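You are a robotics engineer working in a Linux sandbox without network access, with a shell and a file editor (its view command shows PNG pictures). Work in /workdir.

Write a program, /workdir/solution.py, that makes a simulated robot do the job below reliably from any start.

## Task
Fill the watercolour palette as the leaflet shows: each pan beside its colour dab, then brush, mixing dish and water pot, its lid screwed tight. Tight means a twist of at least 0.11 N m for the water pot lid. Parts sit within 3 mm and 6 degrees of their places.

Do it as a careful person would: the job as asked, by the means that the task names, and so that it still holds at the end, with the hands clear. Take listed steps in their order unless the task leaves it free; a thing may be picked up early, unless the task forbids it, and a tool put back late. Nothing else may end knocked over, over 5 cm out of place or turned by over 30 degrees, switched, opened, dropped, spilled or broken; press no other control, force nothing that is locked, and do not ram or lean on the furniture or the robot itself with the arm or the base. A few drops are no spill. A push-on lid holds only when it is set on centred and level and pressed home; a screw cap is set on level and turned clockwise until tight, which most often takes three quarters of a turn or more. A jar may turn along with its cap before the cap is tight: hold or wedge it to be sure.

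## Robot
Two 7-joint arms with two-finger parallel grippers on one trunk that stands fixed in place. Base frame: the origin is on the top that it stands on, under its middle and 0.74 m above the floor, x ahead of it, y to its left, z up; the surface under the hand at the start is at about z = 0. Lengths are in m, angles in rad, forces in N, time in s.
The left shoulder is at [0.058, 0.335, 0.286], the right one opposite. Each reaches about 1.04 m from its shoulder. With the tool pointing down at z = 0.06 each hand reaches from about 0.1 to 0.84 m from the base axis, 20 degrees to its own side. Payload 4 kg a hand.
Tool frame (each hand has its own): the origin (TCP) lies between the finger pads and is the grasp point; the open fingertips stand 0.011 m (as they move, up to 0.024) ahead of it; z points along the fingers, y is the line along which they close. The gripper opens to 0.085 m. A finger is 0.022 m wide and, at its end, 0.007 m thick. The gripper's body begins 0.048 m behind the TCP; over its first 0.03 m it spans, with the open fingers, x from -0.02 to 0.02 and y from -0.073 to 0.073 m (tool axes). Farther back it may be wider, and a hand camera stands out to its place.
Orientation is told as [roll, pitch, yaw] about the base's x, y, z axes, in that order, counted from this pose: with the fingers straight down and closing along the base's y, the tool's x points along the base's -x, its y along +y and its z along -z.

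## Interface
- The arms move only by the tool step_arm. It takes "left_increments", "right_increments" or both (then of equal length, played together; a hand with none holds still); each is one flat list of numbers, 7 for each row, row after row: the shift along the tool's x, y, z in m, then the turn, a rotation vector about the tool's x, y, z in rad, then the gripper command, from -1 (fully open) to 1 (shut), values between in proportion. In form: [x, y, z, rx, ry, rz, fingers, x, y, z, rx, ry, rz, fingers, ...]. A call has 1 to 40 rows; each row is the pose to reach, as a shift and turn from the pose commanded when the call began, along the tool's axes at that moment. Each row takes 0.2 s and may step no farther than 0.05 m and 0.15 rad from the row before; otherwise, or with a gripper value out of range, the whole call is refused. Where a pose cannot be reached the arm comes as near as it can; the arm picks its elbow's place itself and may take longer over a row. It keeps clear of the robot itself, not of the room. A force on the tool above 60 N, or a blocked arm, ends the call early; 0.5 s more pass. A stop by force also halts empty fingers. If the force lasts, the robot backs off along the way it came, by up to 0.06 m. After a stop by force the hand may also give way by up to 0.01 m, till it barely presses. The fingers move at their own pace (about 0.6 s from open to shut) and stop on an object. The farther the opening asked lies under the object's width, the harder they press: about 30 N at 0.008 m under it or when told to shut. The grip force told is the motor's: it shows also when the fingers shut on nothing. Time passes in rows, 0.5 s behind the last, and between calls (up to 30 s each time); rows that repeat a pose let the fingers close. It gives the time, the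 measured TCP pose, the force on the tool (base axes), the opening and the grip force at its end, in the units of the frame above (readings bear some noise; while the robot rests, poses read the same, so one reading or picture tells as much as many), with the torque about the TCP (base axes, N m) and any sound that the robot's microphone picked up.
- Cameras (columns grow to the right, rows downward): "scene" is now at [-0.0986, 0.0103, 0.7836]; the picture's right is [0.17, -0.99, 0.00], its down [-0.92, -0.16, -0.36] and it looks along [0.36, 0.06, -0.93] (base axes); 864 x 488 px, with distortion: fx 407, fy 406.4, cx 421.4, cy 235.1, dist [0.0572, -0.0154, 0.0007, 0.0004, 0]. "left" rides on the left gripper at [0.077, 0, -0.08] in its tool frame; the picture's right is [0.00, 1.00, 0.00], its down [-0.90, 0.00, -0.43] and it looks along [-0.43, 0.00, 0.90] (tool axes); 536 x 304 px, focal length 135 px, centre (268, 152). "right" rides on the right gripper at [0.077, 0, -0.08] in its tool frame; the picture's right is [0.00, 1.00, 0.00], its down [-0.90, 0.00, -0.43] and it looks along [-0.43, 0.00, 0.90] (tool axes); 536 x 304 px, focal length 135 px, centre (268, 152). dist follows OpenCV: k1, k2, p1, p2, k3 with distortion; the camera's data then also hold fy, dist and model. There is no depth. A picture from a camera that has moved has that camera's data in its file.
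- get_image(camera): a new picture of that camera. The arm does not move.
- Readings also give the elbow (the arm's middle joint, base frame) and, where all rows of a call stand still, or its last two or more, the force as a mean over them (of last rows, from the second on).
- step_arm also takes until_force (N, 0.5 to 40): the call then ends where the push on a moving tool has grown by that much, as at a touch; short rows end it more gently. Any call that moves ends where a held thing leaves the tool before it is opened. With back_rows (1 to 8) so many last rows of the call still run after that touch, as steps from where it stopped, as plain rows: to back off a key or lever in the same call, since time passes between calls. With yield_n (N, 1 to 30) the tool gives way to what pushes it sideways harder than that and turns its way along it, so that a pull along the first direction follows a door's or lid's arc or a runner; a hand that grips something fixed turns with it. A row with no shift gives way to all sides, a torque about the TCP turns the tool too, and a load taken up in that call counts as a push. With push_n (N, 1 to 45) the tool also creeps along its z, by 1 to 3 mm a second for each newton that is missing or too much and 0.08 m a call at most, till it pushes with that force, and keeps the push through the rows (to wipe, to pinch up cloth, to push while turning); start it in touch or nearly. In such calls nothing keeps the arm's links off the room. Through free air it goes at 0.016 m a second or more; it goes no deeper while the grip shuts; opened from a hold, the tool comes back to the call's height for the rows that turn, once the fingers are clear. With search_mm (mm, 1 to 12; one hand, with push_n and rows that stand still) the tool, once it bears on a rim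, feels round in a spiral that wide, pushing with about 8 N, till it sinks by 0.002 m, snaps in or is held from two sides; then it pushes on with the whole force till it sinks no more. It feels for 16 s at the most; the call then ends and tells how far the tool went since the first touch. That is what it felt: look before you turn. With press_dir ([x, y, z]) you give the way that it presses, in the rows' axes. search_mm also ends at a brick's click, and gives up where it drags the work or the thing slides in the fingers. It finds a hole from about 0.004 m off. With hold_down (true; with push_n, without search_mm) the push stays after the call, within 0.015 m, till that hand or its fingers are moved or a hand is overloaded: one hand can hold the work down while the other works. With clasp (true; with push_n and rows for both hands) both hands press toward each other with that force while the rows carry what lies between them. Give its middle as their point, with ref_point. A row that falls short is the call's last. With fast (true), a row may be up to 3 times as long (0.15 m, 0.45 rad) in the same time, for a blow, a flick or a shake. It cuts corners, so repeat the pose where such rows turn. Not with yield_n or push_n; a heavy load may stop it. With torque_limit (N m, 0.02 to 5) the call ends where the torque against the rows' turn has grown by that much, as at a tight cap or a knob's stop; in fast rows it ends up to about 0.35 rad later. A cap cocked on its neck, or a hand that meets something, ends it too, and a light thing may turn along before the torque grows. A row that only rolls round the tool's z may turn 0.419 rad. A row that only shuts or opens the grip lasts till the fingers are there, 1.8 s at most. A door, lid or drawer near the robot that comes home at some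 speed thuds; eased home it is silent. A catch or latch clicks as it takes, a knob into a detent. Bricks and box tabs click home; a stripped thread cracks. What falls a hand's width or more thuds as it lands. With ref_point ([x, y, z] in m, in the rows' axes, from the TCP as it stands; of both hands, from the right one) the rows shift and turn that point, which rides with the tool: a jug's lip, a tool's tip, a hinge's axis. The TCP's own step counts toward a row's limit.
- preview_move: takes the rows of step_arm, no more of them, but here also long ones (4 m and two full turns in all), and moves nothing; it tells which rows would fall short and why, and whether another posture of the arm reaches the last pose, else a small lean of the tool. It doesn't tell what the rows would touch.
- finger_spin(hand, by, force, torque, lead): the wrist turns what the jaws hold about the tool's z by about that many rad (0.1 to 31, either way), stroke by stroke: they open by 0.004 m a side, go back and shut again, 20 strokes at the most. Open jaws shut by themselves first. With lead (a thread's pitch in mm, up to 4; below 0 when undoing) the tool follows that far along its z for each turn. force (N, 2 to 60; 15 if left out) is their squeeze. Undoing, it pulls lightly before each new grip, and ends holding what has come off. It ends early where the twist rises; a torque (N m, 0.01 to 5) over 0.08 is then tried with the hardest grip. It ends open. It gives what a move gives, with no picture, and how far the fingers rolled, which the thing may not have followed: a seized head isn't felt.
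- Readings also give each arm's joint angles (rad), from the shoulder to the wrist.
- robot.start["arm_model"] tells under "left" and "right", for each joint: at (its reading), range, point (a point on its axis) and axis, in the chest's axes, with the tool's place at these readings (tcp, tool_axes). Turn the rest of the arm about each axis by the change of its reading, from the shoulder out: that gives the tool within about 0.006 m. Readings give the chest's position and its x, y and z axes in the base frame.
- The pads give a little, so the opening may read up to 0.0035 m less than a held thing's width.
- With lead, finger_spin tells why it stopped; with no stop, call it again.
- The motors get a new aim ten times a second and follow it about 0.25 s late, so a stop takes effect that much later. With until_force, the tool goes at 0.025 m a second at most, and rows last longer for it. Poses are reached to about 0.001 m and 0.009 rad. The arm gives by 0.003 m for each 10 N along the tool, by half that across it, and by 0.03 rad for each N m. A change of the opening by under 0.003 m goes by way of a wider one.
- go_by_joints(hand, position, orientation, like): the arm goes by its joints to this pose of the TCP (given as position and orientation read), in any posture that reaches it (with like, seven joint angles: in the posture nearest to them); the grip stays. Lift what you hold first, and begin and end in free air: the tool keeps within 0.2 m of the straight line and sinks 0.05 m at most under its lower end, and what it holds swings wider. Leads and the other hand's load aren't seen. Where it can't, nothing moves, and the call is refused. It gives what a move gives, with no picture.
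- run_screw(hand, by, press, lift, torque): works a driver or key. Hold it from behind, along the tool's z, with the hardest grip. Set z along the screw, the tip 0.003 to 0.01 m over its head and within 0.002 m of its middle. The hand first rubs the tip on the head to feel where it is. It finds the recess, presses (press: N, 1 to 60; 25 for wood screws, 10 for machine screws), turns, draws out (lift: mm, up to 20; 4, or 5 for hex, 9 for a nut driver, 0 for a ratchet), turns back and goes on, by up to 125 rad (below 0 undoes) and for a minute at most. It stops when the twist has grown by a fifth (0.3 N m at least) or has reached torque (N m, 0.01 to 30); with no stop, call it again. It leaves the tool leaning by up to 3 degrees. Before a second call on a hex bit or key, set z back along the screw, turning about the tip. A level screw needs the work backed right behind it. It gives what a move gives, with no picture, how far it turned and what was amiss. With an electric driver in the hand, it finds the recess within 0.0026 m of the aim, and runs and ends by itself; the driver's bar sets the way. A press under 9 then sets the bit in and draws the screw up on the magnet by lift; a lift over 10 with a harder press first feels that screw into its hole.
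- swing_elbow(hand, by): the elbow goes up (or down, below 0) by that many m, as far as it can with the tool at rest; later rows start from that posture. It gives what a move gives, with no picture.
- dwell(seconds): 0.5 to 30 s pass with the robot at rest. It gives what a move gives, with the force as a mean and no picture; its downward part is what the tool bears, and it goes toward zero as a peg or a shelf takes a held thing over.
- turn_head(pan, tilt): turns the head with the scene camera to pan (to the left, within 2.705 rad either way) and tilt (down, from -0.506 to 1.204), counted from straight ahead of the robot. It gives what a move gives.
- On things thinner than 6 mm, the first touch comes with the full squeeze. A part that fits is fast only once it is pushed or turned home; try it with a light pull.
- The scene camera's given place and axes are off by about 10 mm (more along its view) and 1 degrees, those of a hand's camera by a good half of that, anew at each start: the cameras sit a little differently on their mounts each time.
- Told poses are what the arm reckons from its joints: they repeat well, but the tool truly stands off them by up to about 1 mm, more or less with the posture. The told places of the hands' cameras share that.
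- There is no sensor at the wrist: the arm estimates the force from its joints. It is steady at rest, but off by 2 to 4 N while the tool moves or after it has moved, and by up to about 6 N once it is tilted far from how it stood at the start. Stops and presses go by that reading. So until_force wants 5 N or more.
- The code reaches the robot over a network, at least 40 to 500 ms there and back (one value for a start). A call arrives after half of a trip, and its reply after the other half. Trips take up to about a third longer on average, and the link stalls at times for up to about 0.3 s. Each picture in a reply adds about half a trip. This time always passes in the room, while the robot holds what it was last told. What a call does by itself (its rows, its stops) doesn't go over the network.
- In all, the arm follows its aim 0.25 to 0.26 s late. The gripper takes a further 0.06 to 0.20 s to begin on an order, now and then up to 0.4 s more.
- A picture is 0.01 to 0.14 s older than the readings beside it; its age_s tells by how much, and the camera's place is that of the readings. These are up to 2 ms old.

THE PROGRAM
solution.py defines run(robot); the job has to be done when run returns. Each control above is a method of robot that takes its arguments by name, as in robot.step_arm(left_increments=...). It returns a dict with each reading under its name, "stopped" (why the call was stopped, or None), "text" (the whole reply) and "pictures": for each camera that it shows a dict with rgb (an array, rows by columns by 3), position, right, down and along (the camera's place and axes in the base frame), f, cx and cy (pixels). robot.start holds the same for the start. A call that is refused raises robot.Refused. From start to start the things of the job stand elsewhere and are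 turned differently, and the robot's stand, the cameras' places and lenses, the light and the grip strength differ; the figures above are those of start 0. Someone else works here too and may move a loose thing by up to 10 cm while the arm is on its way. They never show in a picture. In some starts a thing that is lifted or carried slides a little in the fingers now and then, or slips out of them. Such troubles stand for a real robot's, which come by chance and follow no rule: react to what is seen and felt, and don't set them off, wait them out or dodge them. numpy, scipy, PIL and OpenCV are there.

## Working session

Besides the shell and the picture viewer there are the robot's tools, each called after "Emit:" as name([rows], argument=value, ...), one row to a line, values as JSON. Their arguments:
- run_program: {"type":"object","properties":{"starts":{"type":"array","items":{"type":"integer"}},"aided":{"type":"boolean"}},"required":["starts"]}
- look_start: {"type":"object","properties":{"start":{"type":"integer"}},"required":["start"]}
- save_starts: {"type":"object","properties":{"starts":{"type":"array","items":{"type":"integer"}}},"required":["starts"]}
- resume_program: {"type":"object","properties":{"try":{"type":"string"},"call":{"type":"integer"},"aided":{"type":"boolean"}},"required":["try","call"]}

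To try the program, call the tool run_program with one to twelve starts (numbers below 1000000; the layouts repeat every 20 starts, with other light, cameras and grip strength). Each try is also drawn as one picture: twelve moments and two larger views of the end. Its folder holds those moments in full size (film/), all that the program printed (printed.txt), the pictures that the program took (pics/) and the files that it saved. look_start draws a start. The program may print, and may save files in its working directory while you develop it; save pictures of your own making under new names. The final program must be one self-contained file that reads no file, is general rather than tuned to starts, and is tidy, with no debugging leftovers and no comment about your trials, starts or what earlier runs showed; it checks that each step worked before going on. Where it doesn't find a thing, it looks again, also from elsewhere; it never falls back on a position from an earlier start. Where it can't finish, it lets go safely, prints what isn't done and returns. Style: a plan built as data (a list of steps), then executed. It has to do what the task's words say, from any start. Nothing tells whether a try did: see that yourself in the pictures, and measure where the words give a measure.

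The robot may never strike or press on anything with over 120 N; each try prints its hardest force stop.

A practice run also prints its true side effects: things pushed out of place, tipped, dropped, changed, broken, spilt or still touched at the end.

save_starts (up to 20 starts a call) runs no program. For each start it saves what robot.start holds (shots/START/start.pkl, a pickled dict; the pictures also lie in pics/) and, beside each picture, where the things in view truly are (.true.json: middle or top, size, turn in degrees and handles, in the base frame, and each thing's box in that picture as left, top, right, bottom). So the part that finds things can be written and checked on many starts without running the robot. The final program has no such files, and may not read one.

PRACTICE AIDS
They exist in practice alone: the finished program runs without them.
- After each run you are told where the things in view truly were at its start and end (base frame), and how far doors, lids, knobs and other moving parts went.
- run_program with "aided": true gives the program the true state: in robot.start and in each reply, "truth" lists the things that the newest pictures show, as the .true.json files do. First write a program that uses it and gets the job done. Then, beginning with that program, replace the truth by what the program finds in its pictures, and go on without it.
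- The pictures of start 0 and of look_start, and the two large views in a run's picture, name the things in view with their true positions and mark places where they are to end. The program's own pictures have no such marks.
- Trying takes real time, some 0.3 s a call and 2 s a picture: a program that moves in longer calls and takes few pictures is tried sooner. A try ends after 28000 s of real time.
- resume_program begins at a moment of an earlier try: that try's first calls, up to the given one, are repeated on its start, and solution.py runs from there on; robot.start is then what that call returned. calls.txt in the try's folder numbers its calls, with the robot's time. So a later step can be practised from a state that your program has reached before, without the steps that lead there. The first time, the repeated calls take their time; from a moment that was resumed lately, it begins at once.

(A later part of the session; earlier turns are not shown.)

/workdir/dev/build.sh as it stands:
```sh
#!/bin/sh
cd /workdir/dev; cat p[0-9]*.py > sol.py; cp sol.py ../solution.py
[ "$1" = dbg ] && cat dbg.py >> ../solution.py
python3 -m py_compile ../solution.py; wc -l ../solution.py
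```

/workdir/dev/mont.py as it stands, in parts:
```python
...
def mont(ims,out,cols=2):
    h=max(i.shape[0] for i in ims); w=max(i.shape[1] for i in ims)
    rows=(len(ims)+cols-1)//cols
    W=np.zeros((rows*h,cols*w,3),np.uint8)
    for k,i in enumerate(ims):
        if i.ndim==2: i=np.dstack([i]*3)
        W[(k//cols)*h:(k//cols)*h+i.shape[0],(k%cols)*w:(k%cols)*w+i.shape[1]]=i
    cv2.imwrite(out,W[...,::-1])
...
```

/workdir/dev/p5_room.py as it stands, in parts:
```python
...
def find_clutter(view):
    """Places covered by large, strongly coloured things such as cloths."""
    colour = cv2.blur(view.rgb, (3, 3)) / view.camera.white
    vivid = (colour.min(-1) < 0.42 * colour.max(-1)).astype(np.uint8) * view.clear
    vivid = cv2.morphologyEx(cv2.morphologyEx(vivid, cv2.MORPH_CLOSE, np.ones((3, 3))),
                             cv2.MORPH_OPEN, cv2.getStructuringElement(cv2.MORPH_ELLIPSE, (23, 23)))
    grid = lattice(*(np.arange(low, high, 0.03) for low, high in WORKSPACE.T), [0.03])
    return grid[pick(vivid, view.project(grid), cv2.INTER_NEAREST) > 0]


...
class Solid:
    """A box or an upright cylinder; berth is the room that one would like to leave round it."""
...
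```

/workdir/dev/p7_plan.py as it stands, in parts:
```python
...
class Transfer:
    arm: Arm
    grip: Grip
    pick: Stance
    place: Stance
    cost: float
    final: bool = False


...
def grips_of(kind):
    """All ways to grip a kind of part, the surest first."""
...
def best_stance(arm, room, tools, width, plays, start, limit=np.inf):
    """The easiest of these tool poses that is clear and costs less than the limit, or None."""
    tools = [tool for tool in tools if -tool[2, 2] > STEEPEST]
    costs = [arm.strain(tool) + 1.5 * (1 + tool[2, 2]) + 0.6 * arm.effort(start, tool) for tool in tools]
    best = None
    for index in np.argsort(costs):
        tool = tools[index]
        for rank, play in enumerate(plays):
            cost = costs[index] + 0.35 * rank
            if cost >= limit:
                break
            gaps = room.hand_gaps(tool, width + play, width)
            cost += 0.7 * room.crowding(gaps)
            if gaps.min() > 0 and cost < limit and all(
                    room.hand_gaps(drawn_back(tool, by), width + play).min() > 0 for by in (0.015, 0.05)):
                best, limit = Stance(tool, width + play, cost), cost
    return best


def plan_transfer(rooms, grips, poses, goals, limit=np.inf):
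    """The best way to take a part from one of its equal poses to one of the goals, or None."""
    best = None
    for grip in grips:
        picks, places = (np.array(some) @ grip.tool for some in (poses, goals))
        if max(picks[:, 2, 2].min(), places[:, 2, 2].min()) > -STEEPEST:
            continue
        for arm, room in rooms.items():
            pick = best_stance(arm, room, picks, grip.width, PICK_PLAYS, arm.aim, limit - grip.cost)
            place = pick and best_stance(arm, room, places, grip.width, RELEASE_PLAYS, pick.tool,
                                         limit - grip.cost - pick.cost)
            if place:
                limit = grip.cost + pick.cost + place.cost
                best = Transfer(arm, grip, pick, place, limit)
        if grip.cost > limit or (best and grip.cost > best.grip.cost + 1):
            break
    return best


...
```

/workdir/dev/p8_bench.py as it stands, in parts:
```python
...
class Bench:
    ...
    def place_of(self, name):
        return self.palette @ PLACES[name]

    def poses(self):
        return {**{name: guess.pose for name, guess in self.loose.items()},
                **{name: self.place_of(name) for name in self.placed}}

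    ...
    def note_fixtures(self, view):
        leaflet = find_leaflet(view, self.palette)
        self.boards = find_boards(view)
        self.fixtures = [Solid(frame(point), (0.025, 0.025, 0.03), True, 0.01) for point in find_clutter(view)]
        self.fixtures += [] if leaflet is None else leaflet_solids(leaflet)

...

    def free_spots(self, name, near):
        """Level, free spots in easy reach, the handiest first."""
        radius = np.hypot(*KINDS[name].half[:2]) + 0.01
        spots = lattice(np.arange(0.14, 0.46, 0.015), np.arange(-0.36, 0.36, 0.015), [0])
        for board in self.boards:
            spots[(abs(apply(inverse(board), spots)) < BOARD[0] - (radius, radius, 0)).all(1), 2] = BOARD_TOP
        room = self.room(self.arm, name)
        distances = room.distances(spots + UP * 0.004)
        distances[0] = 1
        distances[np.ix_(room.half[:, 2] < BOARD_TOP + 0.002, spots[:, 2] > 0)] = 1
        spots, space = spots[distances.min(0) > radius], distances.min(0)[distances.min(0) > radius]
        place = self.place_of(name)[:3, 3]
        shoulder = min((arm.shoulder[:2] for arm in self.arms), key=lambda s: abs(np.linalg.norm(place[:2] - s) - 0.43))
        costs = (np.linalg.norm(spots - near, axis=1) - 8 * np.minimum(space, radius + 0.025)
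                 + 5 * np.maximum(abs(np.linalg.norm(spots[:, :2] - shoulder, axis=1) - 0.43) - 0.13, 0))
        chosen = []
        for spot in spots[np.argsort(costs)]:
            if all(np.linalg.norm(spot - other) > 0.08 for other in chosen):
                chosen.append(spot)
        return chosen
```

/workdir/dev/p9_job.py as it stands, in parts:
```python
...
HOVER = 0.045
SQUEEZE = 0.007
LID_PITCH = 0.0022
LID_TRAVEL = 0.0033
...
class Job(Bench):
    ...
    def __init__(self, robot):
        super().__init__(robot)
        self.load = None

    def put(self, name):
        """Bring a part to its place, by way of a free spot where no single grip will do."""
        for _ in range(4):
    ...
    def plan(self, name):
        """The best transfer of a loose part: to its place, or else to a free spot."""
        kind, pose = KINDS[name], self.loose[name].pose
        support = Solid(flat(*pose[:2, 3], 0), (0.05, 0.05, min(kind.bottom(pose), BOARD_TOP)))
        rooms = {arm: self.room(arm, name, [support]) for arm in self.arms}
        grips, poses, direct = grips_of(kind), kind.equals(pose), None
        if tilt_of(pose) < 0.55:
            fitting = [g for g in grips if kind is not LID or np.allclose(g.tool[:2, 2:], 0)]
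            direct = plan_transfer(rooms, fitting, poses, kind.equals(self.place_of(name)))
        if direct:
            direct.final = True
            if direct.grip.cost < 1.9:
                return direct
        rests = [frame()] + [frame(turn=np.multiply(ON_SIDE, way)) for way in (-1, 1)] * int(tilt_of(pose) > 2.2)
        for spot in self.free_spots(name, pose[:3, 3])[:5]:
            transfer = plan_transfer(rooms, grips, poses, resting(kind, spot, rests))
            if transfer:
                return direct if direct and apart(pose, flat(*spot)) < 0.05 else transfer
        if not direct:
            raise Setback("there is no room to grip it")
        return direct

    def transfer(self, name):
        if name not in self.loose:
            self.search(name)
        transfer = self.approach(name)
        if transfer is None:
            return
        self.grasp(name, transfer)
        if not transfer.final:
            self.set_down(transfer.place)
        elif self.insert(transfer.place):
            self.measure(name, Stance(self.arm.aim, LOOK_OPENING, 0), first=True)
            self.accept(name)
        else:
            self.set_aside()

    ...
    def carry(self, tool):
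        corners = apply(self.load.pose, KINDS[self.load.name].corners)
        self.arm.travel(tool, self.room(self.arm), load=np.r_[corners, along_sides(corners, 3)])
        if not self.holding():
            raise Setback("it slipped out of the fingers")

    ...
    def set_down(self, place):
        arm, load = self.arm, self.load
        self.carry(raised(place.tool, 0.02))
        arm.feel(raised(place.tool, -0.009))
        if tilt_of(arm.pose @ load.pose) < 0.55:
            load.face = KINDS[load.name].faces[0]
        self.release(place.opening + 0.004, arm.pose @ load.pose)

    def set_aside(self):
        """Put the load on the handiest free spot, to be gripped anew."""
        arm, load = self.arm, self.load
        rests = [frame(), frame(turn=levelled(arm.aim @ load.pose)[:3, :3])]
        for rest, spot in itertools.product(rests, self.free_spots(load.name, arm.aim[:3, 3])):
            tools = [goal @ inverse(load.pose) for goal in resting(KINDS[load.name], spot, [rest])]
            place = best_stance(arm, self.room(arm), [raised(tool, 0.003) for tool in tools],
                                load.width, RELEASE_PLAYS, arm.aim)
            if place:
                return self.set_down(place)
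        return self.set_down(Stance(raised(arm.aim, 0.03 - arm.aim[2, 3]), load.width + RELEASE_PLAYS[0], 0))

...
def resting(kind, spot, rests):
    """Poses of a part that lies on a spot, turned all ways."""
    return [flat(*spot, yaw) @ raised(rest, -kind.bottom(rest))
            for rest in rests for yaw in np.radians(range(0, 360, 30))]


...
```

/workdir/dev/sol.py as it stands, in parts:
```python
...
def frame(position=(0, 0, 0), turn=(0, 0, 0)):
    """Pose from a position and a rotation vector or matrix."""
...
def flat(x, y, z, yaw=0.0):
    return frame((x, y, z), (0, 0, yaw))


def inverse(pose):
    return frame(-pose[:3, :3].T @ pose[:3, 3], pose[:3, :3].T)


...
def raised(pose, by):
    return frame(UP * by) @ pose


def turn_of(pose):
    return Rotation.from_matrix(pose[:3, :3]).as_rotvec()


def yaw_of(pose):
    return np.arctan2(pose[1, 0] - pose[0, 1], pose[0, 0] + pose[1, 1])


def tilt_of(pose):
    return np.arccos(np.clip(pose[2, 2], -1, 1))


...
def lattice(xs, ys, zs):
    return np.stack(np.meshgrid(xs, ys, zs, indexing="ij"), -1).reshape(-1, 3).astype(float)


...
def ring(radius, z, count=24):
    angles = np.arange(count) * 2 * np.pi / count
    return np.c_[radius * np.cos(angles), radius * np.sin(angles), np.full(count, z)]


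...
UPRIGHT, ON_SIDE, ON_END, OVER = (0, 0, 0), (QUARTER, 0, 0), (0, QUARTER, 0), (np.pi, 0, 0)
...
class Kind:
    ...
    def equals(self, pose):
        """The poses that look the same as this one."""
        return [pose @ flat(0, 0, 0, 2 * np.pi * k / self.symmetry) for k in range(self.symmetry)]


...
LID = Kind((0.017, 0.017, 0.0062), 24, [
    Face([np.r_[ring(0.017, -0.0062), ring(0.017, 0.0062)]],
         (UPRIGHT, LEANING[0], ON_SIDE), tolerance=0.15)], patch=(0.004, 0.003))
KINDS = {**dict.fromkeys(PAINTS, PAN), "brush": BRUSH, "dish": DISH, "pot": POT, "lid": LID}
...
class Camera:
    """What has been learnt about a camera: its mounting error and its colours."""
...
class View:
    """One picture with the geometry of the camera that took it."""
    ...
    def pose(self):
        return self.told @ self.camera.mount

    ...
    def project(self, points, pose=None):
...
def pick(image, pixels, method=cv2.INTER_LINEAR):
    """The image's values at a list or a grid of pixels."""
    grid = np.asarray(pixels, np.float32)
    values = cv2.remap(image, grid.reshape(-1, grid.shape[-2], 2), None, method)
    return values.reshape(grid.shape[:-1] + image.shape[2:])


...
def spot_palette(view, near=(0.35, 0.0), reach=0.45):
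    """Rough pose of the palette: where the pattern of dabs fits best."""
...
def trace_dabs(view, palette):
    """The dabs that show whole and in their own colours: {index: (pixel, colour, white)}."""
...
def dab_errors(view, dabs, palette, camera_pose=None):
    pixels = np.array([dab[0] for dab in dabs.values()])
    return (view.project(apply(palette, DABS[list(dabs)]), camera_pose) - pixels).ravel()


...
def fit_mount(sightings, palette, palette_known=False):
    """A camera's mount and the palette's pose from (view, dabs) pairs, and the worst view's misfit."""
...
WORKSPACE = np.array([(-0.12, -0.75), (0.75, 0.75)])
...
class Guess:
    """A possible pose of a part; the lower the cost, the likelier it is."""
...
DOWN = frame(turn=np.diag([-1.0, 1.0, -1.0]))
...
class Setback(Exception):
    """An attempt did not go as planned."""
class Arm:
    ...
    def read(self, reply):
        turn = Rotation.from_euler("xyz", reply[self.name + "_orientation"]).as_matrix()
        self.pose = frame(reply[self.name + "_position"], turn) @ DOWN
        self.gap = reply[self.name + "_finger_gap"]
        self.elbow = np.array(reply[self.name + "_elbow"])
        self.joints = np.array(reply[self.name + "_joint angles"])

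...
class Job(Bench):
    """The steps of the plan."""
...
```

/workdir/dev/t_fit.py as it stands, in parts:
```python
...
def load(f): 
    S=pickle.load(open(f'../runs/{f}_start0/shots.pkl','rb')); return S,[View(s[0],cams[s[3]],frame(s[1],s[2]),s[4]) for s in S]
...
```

```bash
cd /workdir/dev && python3 - <<'EOF'
s=open('p5_room.py').read()
s=s.replace('''    grid = lattice(*(np.arange(low, high, 0.03) for low, high in WORKSPACE.T), [0.03])
    return grid[pick(vivid, view.project(grid), cv2.INTER_NEAREST) > 0]''','''    grid = lattice(*(np.arange(low, high, 0.025) for low, high in WORKSPACE.T), [0])
    bodies = grid[:, None] + np.r_[ring(0.02, 0.005, 8), ring(0.012, 0.04, 8)]
    return grid[pick(vivid, view.project(bodies), cv2.INTER_NEAREST).all(1)]''')
open('p5_room.py','w').write(s)
s=open('p8_bench.py').read()
s=s.replace("Solid(frame(point), (0.025, 0.025, 0.03), True, 0.01)","Solid(frame(point), (0.016, 0.016, 0.05), True, 0.015)")
s=s.replace('''    def free_spots(self, name, near):
        """Level, free spots in easy reach, the handiest first."""''','''    def free_spots(self, name, near, arm):
        """Level, free spots for a part, those near a point and handy for an arm first."""''')
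s=s.replace('''        place = self.place_of(name)[:3, 3]
        shoulder = min((arm.shoulder[:2] for arm in self.arms), key=lambda s: abs(np.linalg.norm(place[:2] - s) - 0.43))
        costs = (np.linalg.norm(spots - near, axis=1) - 8 * np.minimum(space, radius + 0.025)
                 + 5 * np.maximum(abs(np.linalg.norm(spots[:, :2] - shoulder, axis=1) - 0.43) - 0.13, 0))''','''        reach = np.linalg.norm(spots[:, :2] - arm.shoulder[:2], axis=1)
        costs = (np.linalg.norm(spots - near, axis=1) - 8 * np.minimum(space, radius + 0.025)
                 + 5 * np.maximum(abs(reach - 0.43) - 0.13, 0) + 5 * np.maximum(0.19 - np.hypot(*spots.T[:2]), 0))''')
open('p8_bench.py','w').write(s)
s=open('p9_job.py').read()
i=s.index("        grips, poses, direct = grips_of"); j=s.index("    def transfer(self")
s=s[:i]+'''        poses, places = kind.equals(pose), kind.equals(self.place_of(name))
        fitting = [grip for grip in grips_of(kind) if kind is not LID or np.allclose(grip.tool[:2, 2:], 0)]
        direct = plan_transfer(rooms, fitting, poses, places, True) if tilt_of(pose) < TIPPED else None
        if direct and direct.grip.cost < 1.7 and direct.cost < 3:
            return direct
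        ideal = plan_transfer(rooms, fitting, [raised(place, 0.04) for place in places], places, True)
        if direct and (name in self.staged or ideal is None):
            return direct
        if ideal is None:
            raise Setback("there is no room for the fingers at its place")
        rests = [frame()] + [frame(turn=np.multiply(ON_SIDE, way)) for way in (-1, 1) if tilt_of(pose) > 2.2]
        for spot in self.free_spots(name, pose[:3, 3], ideal.arm)[:5]:
            transfer = plan_transfer(rooms, grips_of(kind), poses, resting(kind, spot, rests), False)
            if transfer:
                return transfer
        if direct is None:
            raise Setback("there is no room to grip it")
        return direct

'''+s[j:]
s=s.replace("> 0.55","> TIPPED").replace("< 0.55","< TIPPED").replace("SQUEEZE = 0.007","SQUEEZE = 0.007\nTIPPED = 0.55")
s=s.replace("        self.load = None\n\n    def put","        self.load = None\n        self.staged = set()\n\n    def put")
s=s.replace("        self.carry(raised(place.tool, 0.02))\n","        self.carry(raised(place.tool, 0.02))\n        self.staged.add(load.name)\n")
s=s.replace("self.free_spots(load.name, arm.aim[:3, 3])","self.free_spots(load.name, arm.aim[:3, 3], arm)")
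open('p9_job.py','w').write(s)
s=open('p7_plan.py').read()
s=s.replace("    final: bool = False","    final: bool").replace('''def plan_transfer(rooms, grips, poses, goals, limit=np.inf):''','''def plan_transfer(rooms, grips, poses, goals, final):''').replace('''or None."""
    best = None
    for grip in grips:''','''or None."""
    best, limit = None, np.inf
    for grip in grips:''').replace("Transfer(arm, grip, pick, place, limit)","Transfer(arm, grip, pick, place, limit, final)")
open('p7_plan.py','w').write(s)
EOF
cat > dbg.py <<'EOF'


# ---- debugging recorder
import pickle as _pk, time as _tm, traceback as _tb
np.set_printoptions(precision=1, suppress=True, linewidth=200)
class _Rec:
    def __init__(s, r):
        s.r = r; s.start = r.start; s.Refused = r.Refused; s.n = 0; s.t = 0; s.truth = []; s.live = not getattr(r, 'fake', 0)
        if s.live: s.f = open('log.pkl', 'wb'); s.dump('start', {}, r.start)
    def dump(s, n, k, o):
        if not s.live: return
        if isinstance(o, dict):
            o = dict(o); o['pictures'] = {c: {**p, 'rgb': cv2.imencode('.png', np.asarray(p['rgb'], np.uint8))[1]} for c, p in (o.get('pictures') or {}).items()}
        _pk.dump((n, k, o), s.f); s.f.flush()
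    def __getattr__(s, n):
        def call(**k):
            try: o = getattr(s.r, n)(**k)
            except s.Refused as e: s.dump(n, k, str(e)); print('   REFUSED', n, e); raise
            s.n += 1; s.dump(n, k, o); s.t = o.get('t', s.t)
            if n == 'get_image' and o.get('truth'): s.truth = o['truth']['things'] if isinstance(o['truth'], dict) else o['truth']
            snd = [l for l in o['text'].split('\n') if 'sound' in l or 'heard' in l]
            if (o.get('stopped') and 'as was asked' not in o['stopped']) or snd: _p('STOP', o.get('stopped'), snd)
            if n == 'finger_spin': _p('spin', o['fingers rolled'], o[k['hand'] + '_position'])
            for h in ('left', 'right'):
                if h + '_increments' in k and abs(o[h + '_joint angles'][2]) > 1.7: _p('POSTURE', h, o[h + '_joint angles'])
            return o
        return call
def _p(*a): print('  [%d %.0fs]' % (_R.n, _R.t), *a)
def _fmt(p): return '%s y%.0f t%.1f' % (p[:3, 3] * 1000, np.degrees(yaw_of(p)), np.degrees(tilt_of(p)))
def _vs(name, p):
    key = {'brush': 'pocket brush', 'pot': 'square water pot', 'dish': 'mixing dish', 'lid': 'water pot lid'}.get(name, 'paint pan')
    c = [t for t in _R.truth if t['name'] == key]
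    if not c: return ''
    t = min(c, key=lambda t: np.linalg.norm(t['centre'] - p[:3, 3]))
    return '| err %s y%.0f true t%s' % ((p[:3, 3] - t['centre']) * 1000, (np.degrees(yaw_of(p)) - t['yaw'] + 45) % 90 - 45, t['tilt'])
def _after(owner, fn, hook):
    f = owner[fn] if isinstance(owner, dict) else getattr(owner, fn)
    def g(*a, **k):
        t = _tm.process_time(); r = f(*a, **k); hook(r, _tm.process_time() - t, *a); return r
    owner.__setitem__(fn, g) if isinstance(owner, dict) else setattr(owner, fn, g)
_KEEP = []
_after(globals(), 'measure_part', lambda r, t, v, k: (_KEEP.append((_R.n, v, k, r)), _p('measure', k.name, ('%s c%.2f %s %s' % (_fmt(r.pose), r.cost, r.face.colour or '', _vs(k.name, r.pose))) if r else 'NONE at ' + _fmt(k.pose) + _vs(k.name, k.pose))))
_after(globals(), 'measure_load', lambda r, t, v, l: (_KEEP.append((_R.n, [v], Guess(l.name, l.face, v.tool @ l.pose, 0), None if r is None else Guess(l.name, l.face, v.tool @ r, 0))), _p('load', l.name, 'NONE' if r is None else '%s %s' % ((r - l.pose)[:3, 3] * 1000, np.degrees(turn_of(r @ inverse(l.pose)))), _vs(l.name, v.tool @ (l.pose if r is None else r)))))
_after(globals(), 'fit_camera', lambda r, t, c, *a: _p('camera', c.mount[:3, 3] * 1000, turn_of(c.mount) * 1000, c.white, 'palette', _fmt(r), [len(d) for _, d in a[0]], 'misfit %.2f' % max(np.median(abs(dab_errors(v, d, r))) for v, d in a[0])))
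_after(Job, 'plan', lambda r, t, j, n: _p('plan %s %s w%.0f lean%.0f/%.0f play%.0f c%.1f/%.1f %s %.1fs' % (n, r.arm.name, r.grip.width * 1000, np.degrees(tilt_of(r.pick.tool @ DOWN)), np.degrees(tilt_of(r.place.tool @ DOWN)), (r.pick.opening - r.grip.width) * 1000, r.grip.cost, r.cost, '' if r.final else 'STAGE', t)))
_after(Job, 'take_stock', lambda r, t, j, *a: _p('stock', a[1], ' '.join('%s(%.0f,%.0f)%.1f' % (n, *g.pose[:2, 3] * 1000, g.cost) for n, g in j.loose.items() if g.cost > 1), 'MISSING', [n for n in KINDS if n not in j.poses()]))
_after(Job, 'lower', lambda r, t, j, tool, *a: _p('lower', r, (j.arm.pose - tool)[:3, 3] * 1000, 'palette', _fmt(j.palette)))
_after(Job, '__init__', lambda r, t, j, *a: globals().__setitem__('_J', j))
_run = run
def run(robot):
    global _R
    _R = _Rec(robot); t = _tm.time(); c = _tm.process_time()
    try: _run(_R)
    except Exception:
        if not _R.live: raise
        print(_tb.format_exc())
    print('calls', _R.n, 'sim', _R.t, 'real %.0f cpu %.0f' % (_tm.time() - t, _tm.process_time() - c))
EOF
./build.sh;  export OMP_NUM_THREADS=1 OPENBLAS_NUM_THREADS=1; python3 t_plan.py 15 16 > /tmp/a.txt 2>&1 & python3 t_plan.py 19 14 > /tmp/b.txt 2>&1; wait; cat /tmp/a.txt /tmp/b.txt | grep -v START; ./build.sh dbg
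```

```text
1648 ../solution.py
   orange@[0.2  0.36] r w19 lean0 play14 c0.6/2.7  0.4s
   purple@[0.23 0.51] l w19 lean15 play14 c1.3/2.0  0.1s
   blue@[ 0.1  -0.17] l w30 lean0 play14 c1.1/2.3  0.4s
   green@[0.47 0.33] l w19 lean15 play14 c1.3/2.0  0.4s
   teal@[0.33 0.39] l w30 lean15 play14 c1.3/2.3  0.4s
   ochre@[0.21 0.42] l w30 lean15 play14 c1.6/2.8  0.3s
   brown@[ 0.1  -0.01] l w19 lean0 play14 c0.3/1.3 STAGE 3.1s
   red@[ 0.17 -0.26] l w30 lean0 play14 c0.8/2.5  0.5s
   purple@[0.27 0.38] l w19 lean15 play14 c1.3/2.2  0.3s
   blue@[ 0.28 -0.46] r w30 lean0 play14 c0.8/2.3  0.3s
   purple@[0.18 0.37] l w19 lean30 play14 c1.7/2.7 STAGE 2.0s
   pink@[0.33 0.33] l w30 lean0 play14 c0.6/2.0  0.6s
   blue@[ 0.2  -0.36] l w19 lean0 play9 c0.8/2.7 STAGE 3.3s
   blue@[ 0.14 -0.22] l w30 lean15 play14 c1.3/2.2  1.1s
   ochre@[0.25 0.33] r w30 lean0 play14 c1.1/2.5  0.5s
   purple@[0.27 0.43] l w19 lean15 play14 c1.3/2.1  0.2s
   ochre@[0.2  0.29] r w30 lean0 play14 c0.8/2.5  0.3s
   grey@[0.34 0.38] l w30 lean0 play14 c0.6/2.3  0.3s
   brown@[ 0.17 -0.28] l w30 lean0 play5 c0.6/3.0  0.6s
1705 ../solution.py
```

Emit:
run_program(starts=[0], aided=true)

```text
start 0: the program ran to its end; ended at 1111 s after 484 calls; force stops 0; side effects: none; picture: runs/007_start0/film.png
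truly, at the start (base frame, m): paint pan middle [0.43, 0.336, 0.012], turned -93.0 degrees; paint pan middle [0.147, 0.206, 0.006], turned -37.0 degrees; paint pan middle [0.173, -0.171, 0.006], turned -28.0 degrees; paint pan middle [0.363, 0.323, 0.012], turned -126.0 degrees; paint pan middle [0.217, -0.302, 0.012], turned 134.0 degrees; paint pan middle [0.304, 0.289, 0.012], turned 5.0 degrees; paint pan middle [0.418, 0.233, 0.012], turned -33.0 degrees; paint pan middle [0.177, 0.344, 0.006], turned 3.0 degrees; paint pan middle [0.234, -0.252, 0.012], turned -139.0 degrees; paint pan middle [0.344, 0.38, 0.012], turned 81.0 degrees; paint pan middle [0.401, 0.426, 0.012], turned -72.0 degrees; pocket brush middle [0.413, -0.235, 0.018], turned -90.0 degrees; square water pot middle [0.333, -0.15, 0.024], turned -90.0 degrees; mixing dish middle [0.366, -0.301, 0.014], turned -81.0 degrees; water pot lid middle [0.333, -0.222, 0.012], turned -90.0 degrees; palette leaflet middle [0.611, 0.113, 0.133], turned -93.0 degrees
truly, at the end (base frame, m): paint pan middle [0.43, 0.336, 0.012], turned -93.0 degrees; paint pan middle [0.147, 0.206, 0.006], turned -37.0 degrees; paint pan middle [0.173, -0.171, 0.006], turned -28.0 degrees; paint pan middle [0.363, 0.323, 0.012], turned -126.0 degrees; paint pan middle [0.109, 0.416, 0.006], turned -149.0 degrees; paint pan middle [0.217, -0.302, 0.012], turned 134.0 degrees; paint pan middle [0.304, 0.289, 0.012], turned 5.0 degrees; paint pan middle [0.418, 0.233, 0.012], turned -33.0 degrees; paint pan middle [0.177, 0.344, 0.006], turned 3.0 degrees; paint pan middle [0.234, -0.252, 0.012], turned -139.0 degrees; paint pan middle [0.344, 0.38, 0.012], turned 81.0 degrees; paint pan middle [0.401, 0.426, 0.012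], turned -72.0 degrees; pocket brush middle [0.413, -0.235, 0.018], turned -90.0 degrees; square water pot middle [0.333, -0.15, 0.024], turned -90.0 degrees; mixing dish middle [0.366, -0.301, 0.014], turned -81.0 degrees; water pot lid middle [0.333, -0.222, 0.012], turned -90.0 degrees
0 t0.0 [9, 12, 12, 11, 11] misfit 0.08
survey : the left camera's views of the palette do not agree
  [246 567s] camera [  5.2   2.4 -19.1] [  4.3  -1.7 -25.7] [253.  250.9 243.2] palette [312.  98.   0.] y2 t0.0 [9] misfit 0.06
  [260 602s] camera [ 0.7 -0.7 -1.2] [ -6.2 -10.   -0.4] [217.9 211.4 203.1] palette [310.   86.9   0. ] y-0 t0.0 [9, 11, 12, 12, 11] misfit 0.11
survey : the left camera's views of the palette do not agree
  [286 659s] camera [  5.4   2.4 -19.1] [  4.3  -1.8 -25.8] [252.9 251.1 243.3] palette [312.  98.   0.] y2 t0.0 [9] misfit 0.06
  [300 694s] camera [ 0.7 -0.6 -1. ] [-6.  -8.9 -2.7] [214.3 210.3 202.3] palette [310.  87.   0.] y0 t0.0 [9, 11, 12, 12, 11] misfit 0.12
survey : the left camera's views of the palette do not agree
  [326 751s] camera [  5.3   2.5 -19.1] [  4.4  -1.8 -25.7] [252.6 250.2 242.6] palette [312.  98.   0.] y2 t0.0 [9] misfit 0.06
  [340 785s] camera [ 0.7 -0.6 -1.1] [-6.4 -8.9 -2.7] [214.  207.9 199. ] palette [309.9  86.9   0. ] y0 t0.0 [9, 11, 12, 12, 11] misfit 0.12
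survey : the left camera's views of the palette do not agree
  [366 841s] camera [  5.3   2.5 -19.1] [  4.4  -1.7 -25.7] [253.  250.5 243.1] palette [312.  98.   0.] y2 t0.0 [9] misfit 0.06
  [380 875s] camera [ 0.6 -0.6 -1.1] [-5.9 -8.6 -2.5] [214.3 208.  198.9] palette [310.  87.   0.] y0 t0.0 [9, 11, 12, 12, 11] misfit 0.15
survey : the left camera's views of the palette do not agree
  [406 931s] camera [  5.3   2.5 -19.1] [  4.4  -1.7 -25.7] [253.  250.4 243. ] palette [312.  98.   0.] y2 t0.0 [9] misfit 0.06
  [420 966s] camera [ 0.6 -0.8 -0.9] [-7.1 -8.8 -3. ] [213.3 207.3 198. ] palette [310.   86.9   0. ] y0 t0.0 [9, 11, 12, 12, 10] misfit 0.09
survey : the left camera's views of the palette do not agree
  [446 1021s] camera [  5.4   2.5 -19.1] [  4.4  -1.8 -25.7] [253.  250.5 243.2] palette [312.  98.   0.] y2 t0.0 [9] misfit 0.06
  [460 1054s] camera [ 0.6 -0.5 -1.1] [-5.4 -8.5 -4. ] [215.6 208.8 200.7] palette [309.9  86.9   0. ] y0 t0.0 [9, 11, 12, 12, 11] misfit 0.12
survey : the left camera's views of the palette do not agree
Not done: survey; put orange; put yellow; put red; put purple; put pink; put blue; put green; put teal; put ochre; put grey; put brown; put black; inspect yellow orange red pink purple blue teal green ochre brown grey black; put brush; put dish; put pot; put lid; inspect yellow orange red pink purple blue teal green ochre brown grey black brush dish pot lid; withdraw
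calls 484 sim 1110.5 real 1183 cpu 80
```

```bash
cd /workdir/dev && head -20 ../runs/007_start0/printed.txt && cat > lg.py <<'EOF'
import pickle,glob,cv2,numpy as np
def rundir(r): return glob.glob(f'/workdir/runs/{int(r):03d}_*')[0]
def load(r):
    f=open(rundir(r)+'/log.pkl','rb'); L=[]
    while True:
        try: n,k,o=pickle.load(f)
        except EOFError: return L
        if isinstance(o,dict):
            for p in o['pictures'].values(): p['rgb']=cv2.imdecode(p['rgb'],1)
        L.append((n,k,o))
EOF
python3 - <<'EOF'
from lg import *; from sol import *; from mont import *
np.set_printoptions(precision=3,suppress=True,linewidth=170)
L=load(7); ims=[]
class R: start=L[0][2]
j=Job(R)
for i,(n,k,o) in enumerate(L[:46]):
    if n=='get_image':
        c=k['camera']; p=o['pictures'][c]; ims.append(cv2.resize(p['rgb'],(536,304)))
        if c!='scene':
            a=j.arms[c=='right']; v=View(p,a.camera,a.pose,a.gap); r=spot_palette(v,(.31,.087),.12)
            print(i,c,a.pose[:3,3],a.joints,None if r is None else (r[:2,3],round(yaw_of(r),2),len(trace_dabs(v,r))))
    else:
        for a in j.arms: a.read(o)
mont(ims[:1]+ims[4:15],'../pics/a.png',3)
EOF
```

```text
  [6 16s] camera [  5.6   2.3 -18.9] [  4.2  -2.1 -25.6] [253.  251.3 241.5] palette [312.  98.   0.] y2 t0.0 [8] misfit 0.07
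  [20 51s] camera [ 0.8 -0.7 -1. ] [ -6.6 -10.5  -1.4] [219.6 213.3 205.5] palette [310.1  87.    0. ] y-0 t0.0 [9, 11, 12, 12, 11] misfit 0.10
survey : the left camera's views of the palette do not agree
  [46 108s] camera [  5.3   2.5 -19.1] [  4.4  -1.8 -25.7] [252.8 250.9 242.9] palette [312.  98.   0.] y2 t0.0 [9] misfit 0.06
  [60 143s] camera [ 0.5 -0.7 -1.1] [-6.4 -8.3 -2.3] [217.5 209.7 202.8] palette [310.   86.9   0. ] y0 t0.0 [9, 12, 12, 12, 11] misfit 0.11
survey : the left camera's views of the palette do not agree
  [86 199s] camera [  5.3   2.4 -19.1] [  4.3  -1.8 -25.6] [253.  250.9 243.4] palette [312.  98.   0.] y2 t0.0 [9] misfit 0.06
  [100 233s] camera [ 0.4 -0.6 -1.1] [-6.  -7.4 -4.5] [210.8 204.6 196.3] palette [309.9  87.    0. ] y0 t0.0 [9, 11, 12, 12, 10] misfit 0.09
survey : the left camera's views of the palette do not agree
  [126 292s] camera [  5.2   2.5 -19.1] [  4.4  -1.7 -25.7] [252.8 250.5 243.2] palette [312.  98.   0.] y2 t0.0 [9] misfit 0.06
  [140 327s] camera [ 0.9 -0.6 -1.2] [ -6.1 -10.3  -3. ] [211.4 205.7 197.3] palette [309.9  87.    0. ] y0 t0.0 [9, 11, 12, 11, 11] misfit 0.11
survey : the left camera's views of the palette do not agree
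  [166 385s] camera [  5.3   2.4 -19.1] [  4.3  -1.8 -25.7] [252.9 250.8 243.1] palette [312.  98.   0.] y2 t0.0 [9] misfit 0.06
  [180 419s] camera [ 0.5 -0.5 -1.1] [-5.8 -7.8 -3.4] [220.1 211.9 205. ] palette [309.9  87.    0. ] y0 t0.0 [9, 12, 12, 12, 11] misfit 0.11
survey : the left camera's views of the palette do not agree
  [206 477s] camera [  5.3   2.4 -19.1] [  4.3  -1.8 -25.7] [252.9 250.3 243.1] palette [312.  98.   0.] y2 t0.0 [9] misfit 0.06
  [220 512s] camera [ 0.7 -0.7 -1.1] [-6.2 -9.1 -2.6] [225.7 218.8 208.3] palette [309.9  86.9   0. ] y0 t0.0 [9, 12, 12, 11, 11] misfit 0.08
survey : the left camera's views of the palette do not agree
  [246 567s] camera [  5.2   2.4 -19.1] [  4.3  -1.7 -25.7] [253.  250.9 243.2] palette [312.  98.   0.] y2 t0.0 [9] misfit 0.06
  [260 602s] camera [ 0.7 -0.7 -1.2] [ -6.2 -10.   -0.4] [217.9 211.4 203.1] palette [310.   86.9   0. ] y-0 t0.0 [9, 11, 12, 12, 11] misfit 0.11Traceback (most recent call last):
  File "<stdin>", line 3, in <module>
  File "/workdir/dev/lg.py", line 4, in load
    f=open(rundir(r)+'/log.pkl','rb'); L=[]
FileNotFoundError: [Errno 2] No such file or directory: '/workdir/runs/007_start0/log.pkl'
```

View /workdir/pics/a.png

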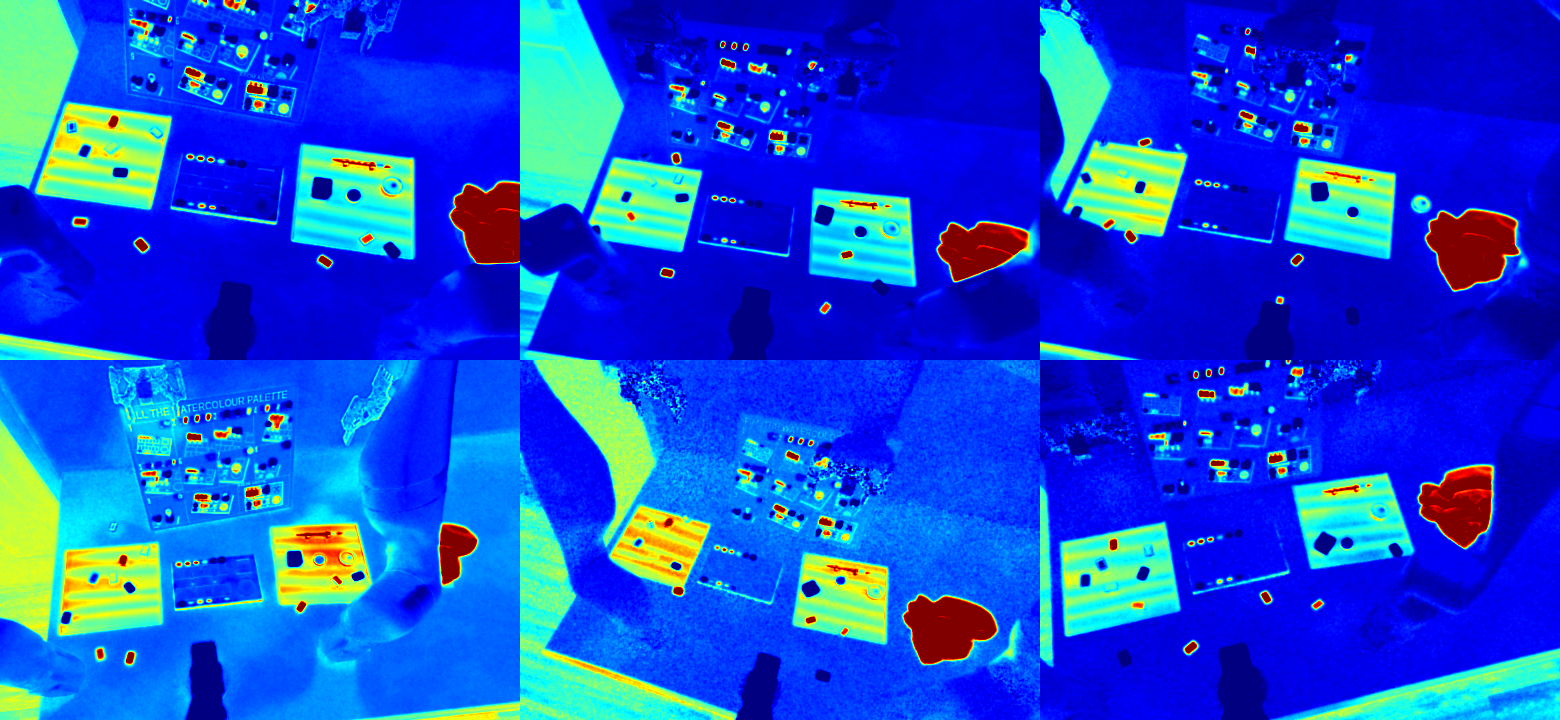

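```bash
cd /workdir && ls -la runs/007_start0 runs/005_start0 | head -30; find /workdir -name "log*.pkl"; ls runs/007_start0/pics | head -42 | tr '\n' ' '; cat runs/007_start0/pics/0[23]?_left.json | head -c 900; echo; sed -n 18,28p runs/007_start0/calls.txt; grep -n "pkl" runs/005_start0/solution.py | cut -c1-300; tail -3 runs/007_start0/printed.txt | cut -c1-200
```

```text
runs/005_start0:
total 18904
drwxr-xr-x 4 agent agent     4096 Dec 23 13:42 .
drwxr-xr-x 8 agent agent     4096 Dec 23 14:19 ..
-rw-r--r-- 1 agent agent     2933 Jan  1  1970 calls.txt
drwxr-xr-x 2 agent agent     4096 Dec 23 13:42 film
-rw-r--r-- 1 agent agent  1607466 Jan  1  1970 film.png
drwxr-xr-x 2 agent agent     4096 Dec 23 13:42 pics
-rw-r--r-- 1 agent agent    14893 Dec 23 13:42 printed.txt
-rw-r--r-- 1 agent agent 17699787 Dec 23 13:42 shots.pkl
-rw-r--r-- 1 agent agent     4822 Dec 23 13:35 solution.py

runs/007_start0:
total 1576
drwxr-xr-x 4 agent agent    4096 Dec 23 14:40 .
drwxr-xr-x 8 agent agent    4096 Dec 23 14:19 ..
-rw-r--r-- 1 agent agent   10267 Jan  1  1970 calls.txt
drwxr-xr-x 2 agent agent    4096 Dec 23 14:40 film
-rw-r--r-- 1 agent agent 1474962 Jan  1  1970 film.png
drwxr-xr-x 2 agent agent   20480 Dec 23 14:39 pics
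-rw-r--r-- 1 agent agent    4391 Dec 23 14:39 printed.txt
-rw-r--r-- 1 agent agent   78528 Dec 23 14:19 solution.py
000_left.json 000_left.png 000_right.json 000_right.png 000_scene.json 000_scene.png 008_scene.json 008_scene.png 012_right.json 012_right.png 015_right.json 015_right.png 019_right.json 019_right.png 021_right.json 021_right.png 024_right.json 024_right.png 027_right.json 027_right.png 034_left.json 034_left.png 037_left.json 037_left.png 039_left.json 039_left.png 042_left.json 042_left.png 044_left.json 044_left.png 047_left.json 047_left.png 049_left.json 049_left.png 053_left.json 053_left.png 055_left.json 055_left.png 061_scene.json 061_scene.png 065_right.json 065_right.png {"position": [0.2595, 0.059, 0.1783], "right": [-0.5015, 0.8651, 0.0018], "down": [0.7818, 0.4524, 0.429], "along": [0.3704, 0.2166, -0.9033], "f": 135.3, "cx": 268.0, "cy": 152.0, "age_s": 0.119}{"position": [0.3792, 0.0609, 0.1789], "right": [-1.0, 0.0032, 0.0001], "down": [0.0029, 0.9039, 0.4277], "along": [0.0013, 0.4277, -0.9039], "f": 135.3, "cx": 268.0, "cy": 152.0, "age_s": 0.114}{"position": [0.3513, 0.0133, 0.1578], "right": [-0.8692, -0.4945, -0.0008], "down": [-0.1814, 0.3174, 0.9308], "along": [-0.46, 0.8091, -0.3656], "f": 135.3, "cx": 268.0, "cy": 152.0, "age_s": 0.113}
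18 47.9 s get_image
19 51.0 s step_arm
20 51.4 s get_image
21 57.0 s step_arm
22 59.7 s step_arm
23 64.4 s step_arm
24 66.4 s step_arm
25 66.7 s get_image
26 70.5 s step_arm
27 70.8 s get_image
28 74.3 s step_arm
34:        pickle.dump(shots,open('shots.pkl','wb'))
survey : the left camera's views of the palette do not agree
Not done: survey; put orange; put yellow; put red; put purple; put pink; put blue; put green; put teal; put ochre; put grey; put brown; put black; inspect yellow orange red pink purple blue teal green
calls 484 sim 1110.5 real 1183 cpu 80
```

```bash
cd /workdir/dev && python3 - <<'EOF'
import json,glob
from sol import *; from mont import *
np.set_printoptions(precision=3,suppress=True,linewidth=170)
def pic(f):
    p=json.load(open(f[:-3]+'json')); p['rgb']=cv2.imread(f)[...,::-1].copy(); return p
D='../runs/007_start0/pics/'
ims=[cv2.resize(pic(D+'008_scene.png')['rgb'],(536,304))]; c=Camera(); sg=[]
for f in sorted(glob.glob(D+'0[345]?_left.png')):
    p=pic(f); v=View(p,c); r=spot_palette(v,(.31,.087),.12); ims.append(p['rgb'])
    d={} if r is None else trace_dabs(v,r)
    print(f[-12:],p['position'],None if r is None else (r[:2,3],round(yaw_of(r),2),len(d)))
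    if d: sg.append((v,d))
m,P,e=fit_mount(sg,flat(.31,.087,0)); print(m[:3,3],turn_of(m),P[:3,3],e)
mont(ims,'../pics/left_cal.png',3)
EOF
```

```text
034_left.png [0.2595, 0.059, 0.1783] (array([0.318, 0.083]), np.float64(0.0), 10)
037_left.png [0.3792, 0.0609, 0.1789] (array([0.312, 0.093]), np.float64(0.0), 7)
039_left.png [0.3513, 0.0133, 0.1578] (array([0.314, 0.093]), np.float64(0.0), 5)
042_left.png [0.3366, 0.0168, 0.1781] (array([0.306, 0.099]), np.float64(0.0), 8)
044_left.png [0.3339, 0.1493, 0.1781] (array([0.3  , 0.085]), np.float64(0.0), 7)
047_left.png [0.36, 0.1929, 0.1492] (array([0.302, 0.083]), np.float64(0.0), 6)
049_left.png [0.3865, 0.1688, 0.1591] (array([0.308, 0.089]), np.float64(0.0), 7)
053_left.png [0.3076, 0.0042, 0.1578] (array([0.318, 0.091]), np.float64(0.0), 6)
055_left.png [0.2432, 0.1034, 0.1783] (array([0.322, 0.085]), np.float64(0.0), 10)
[ 0.009 -0.005  0.008] [ 0.005 -0.01  -0.005] [0.309 0.088 0.   ] 0.1745035085469766
```

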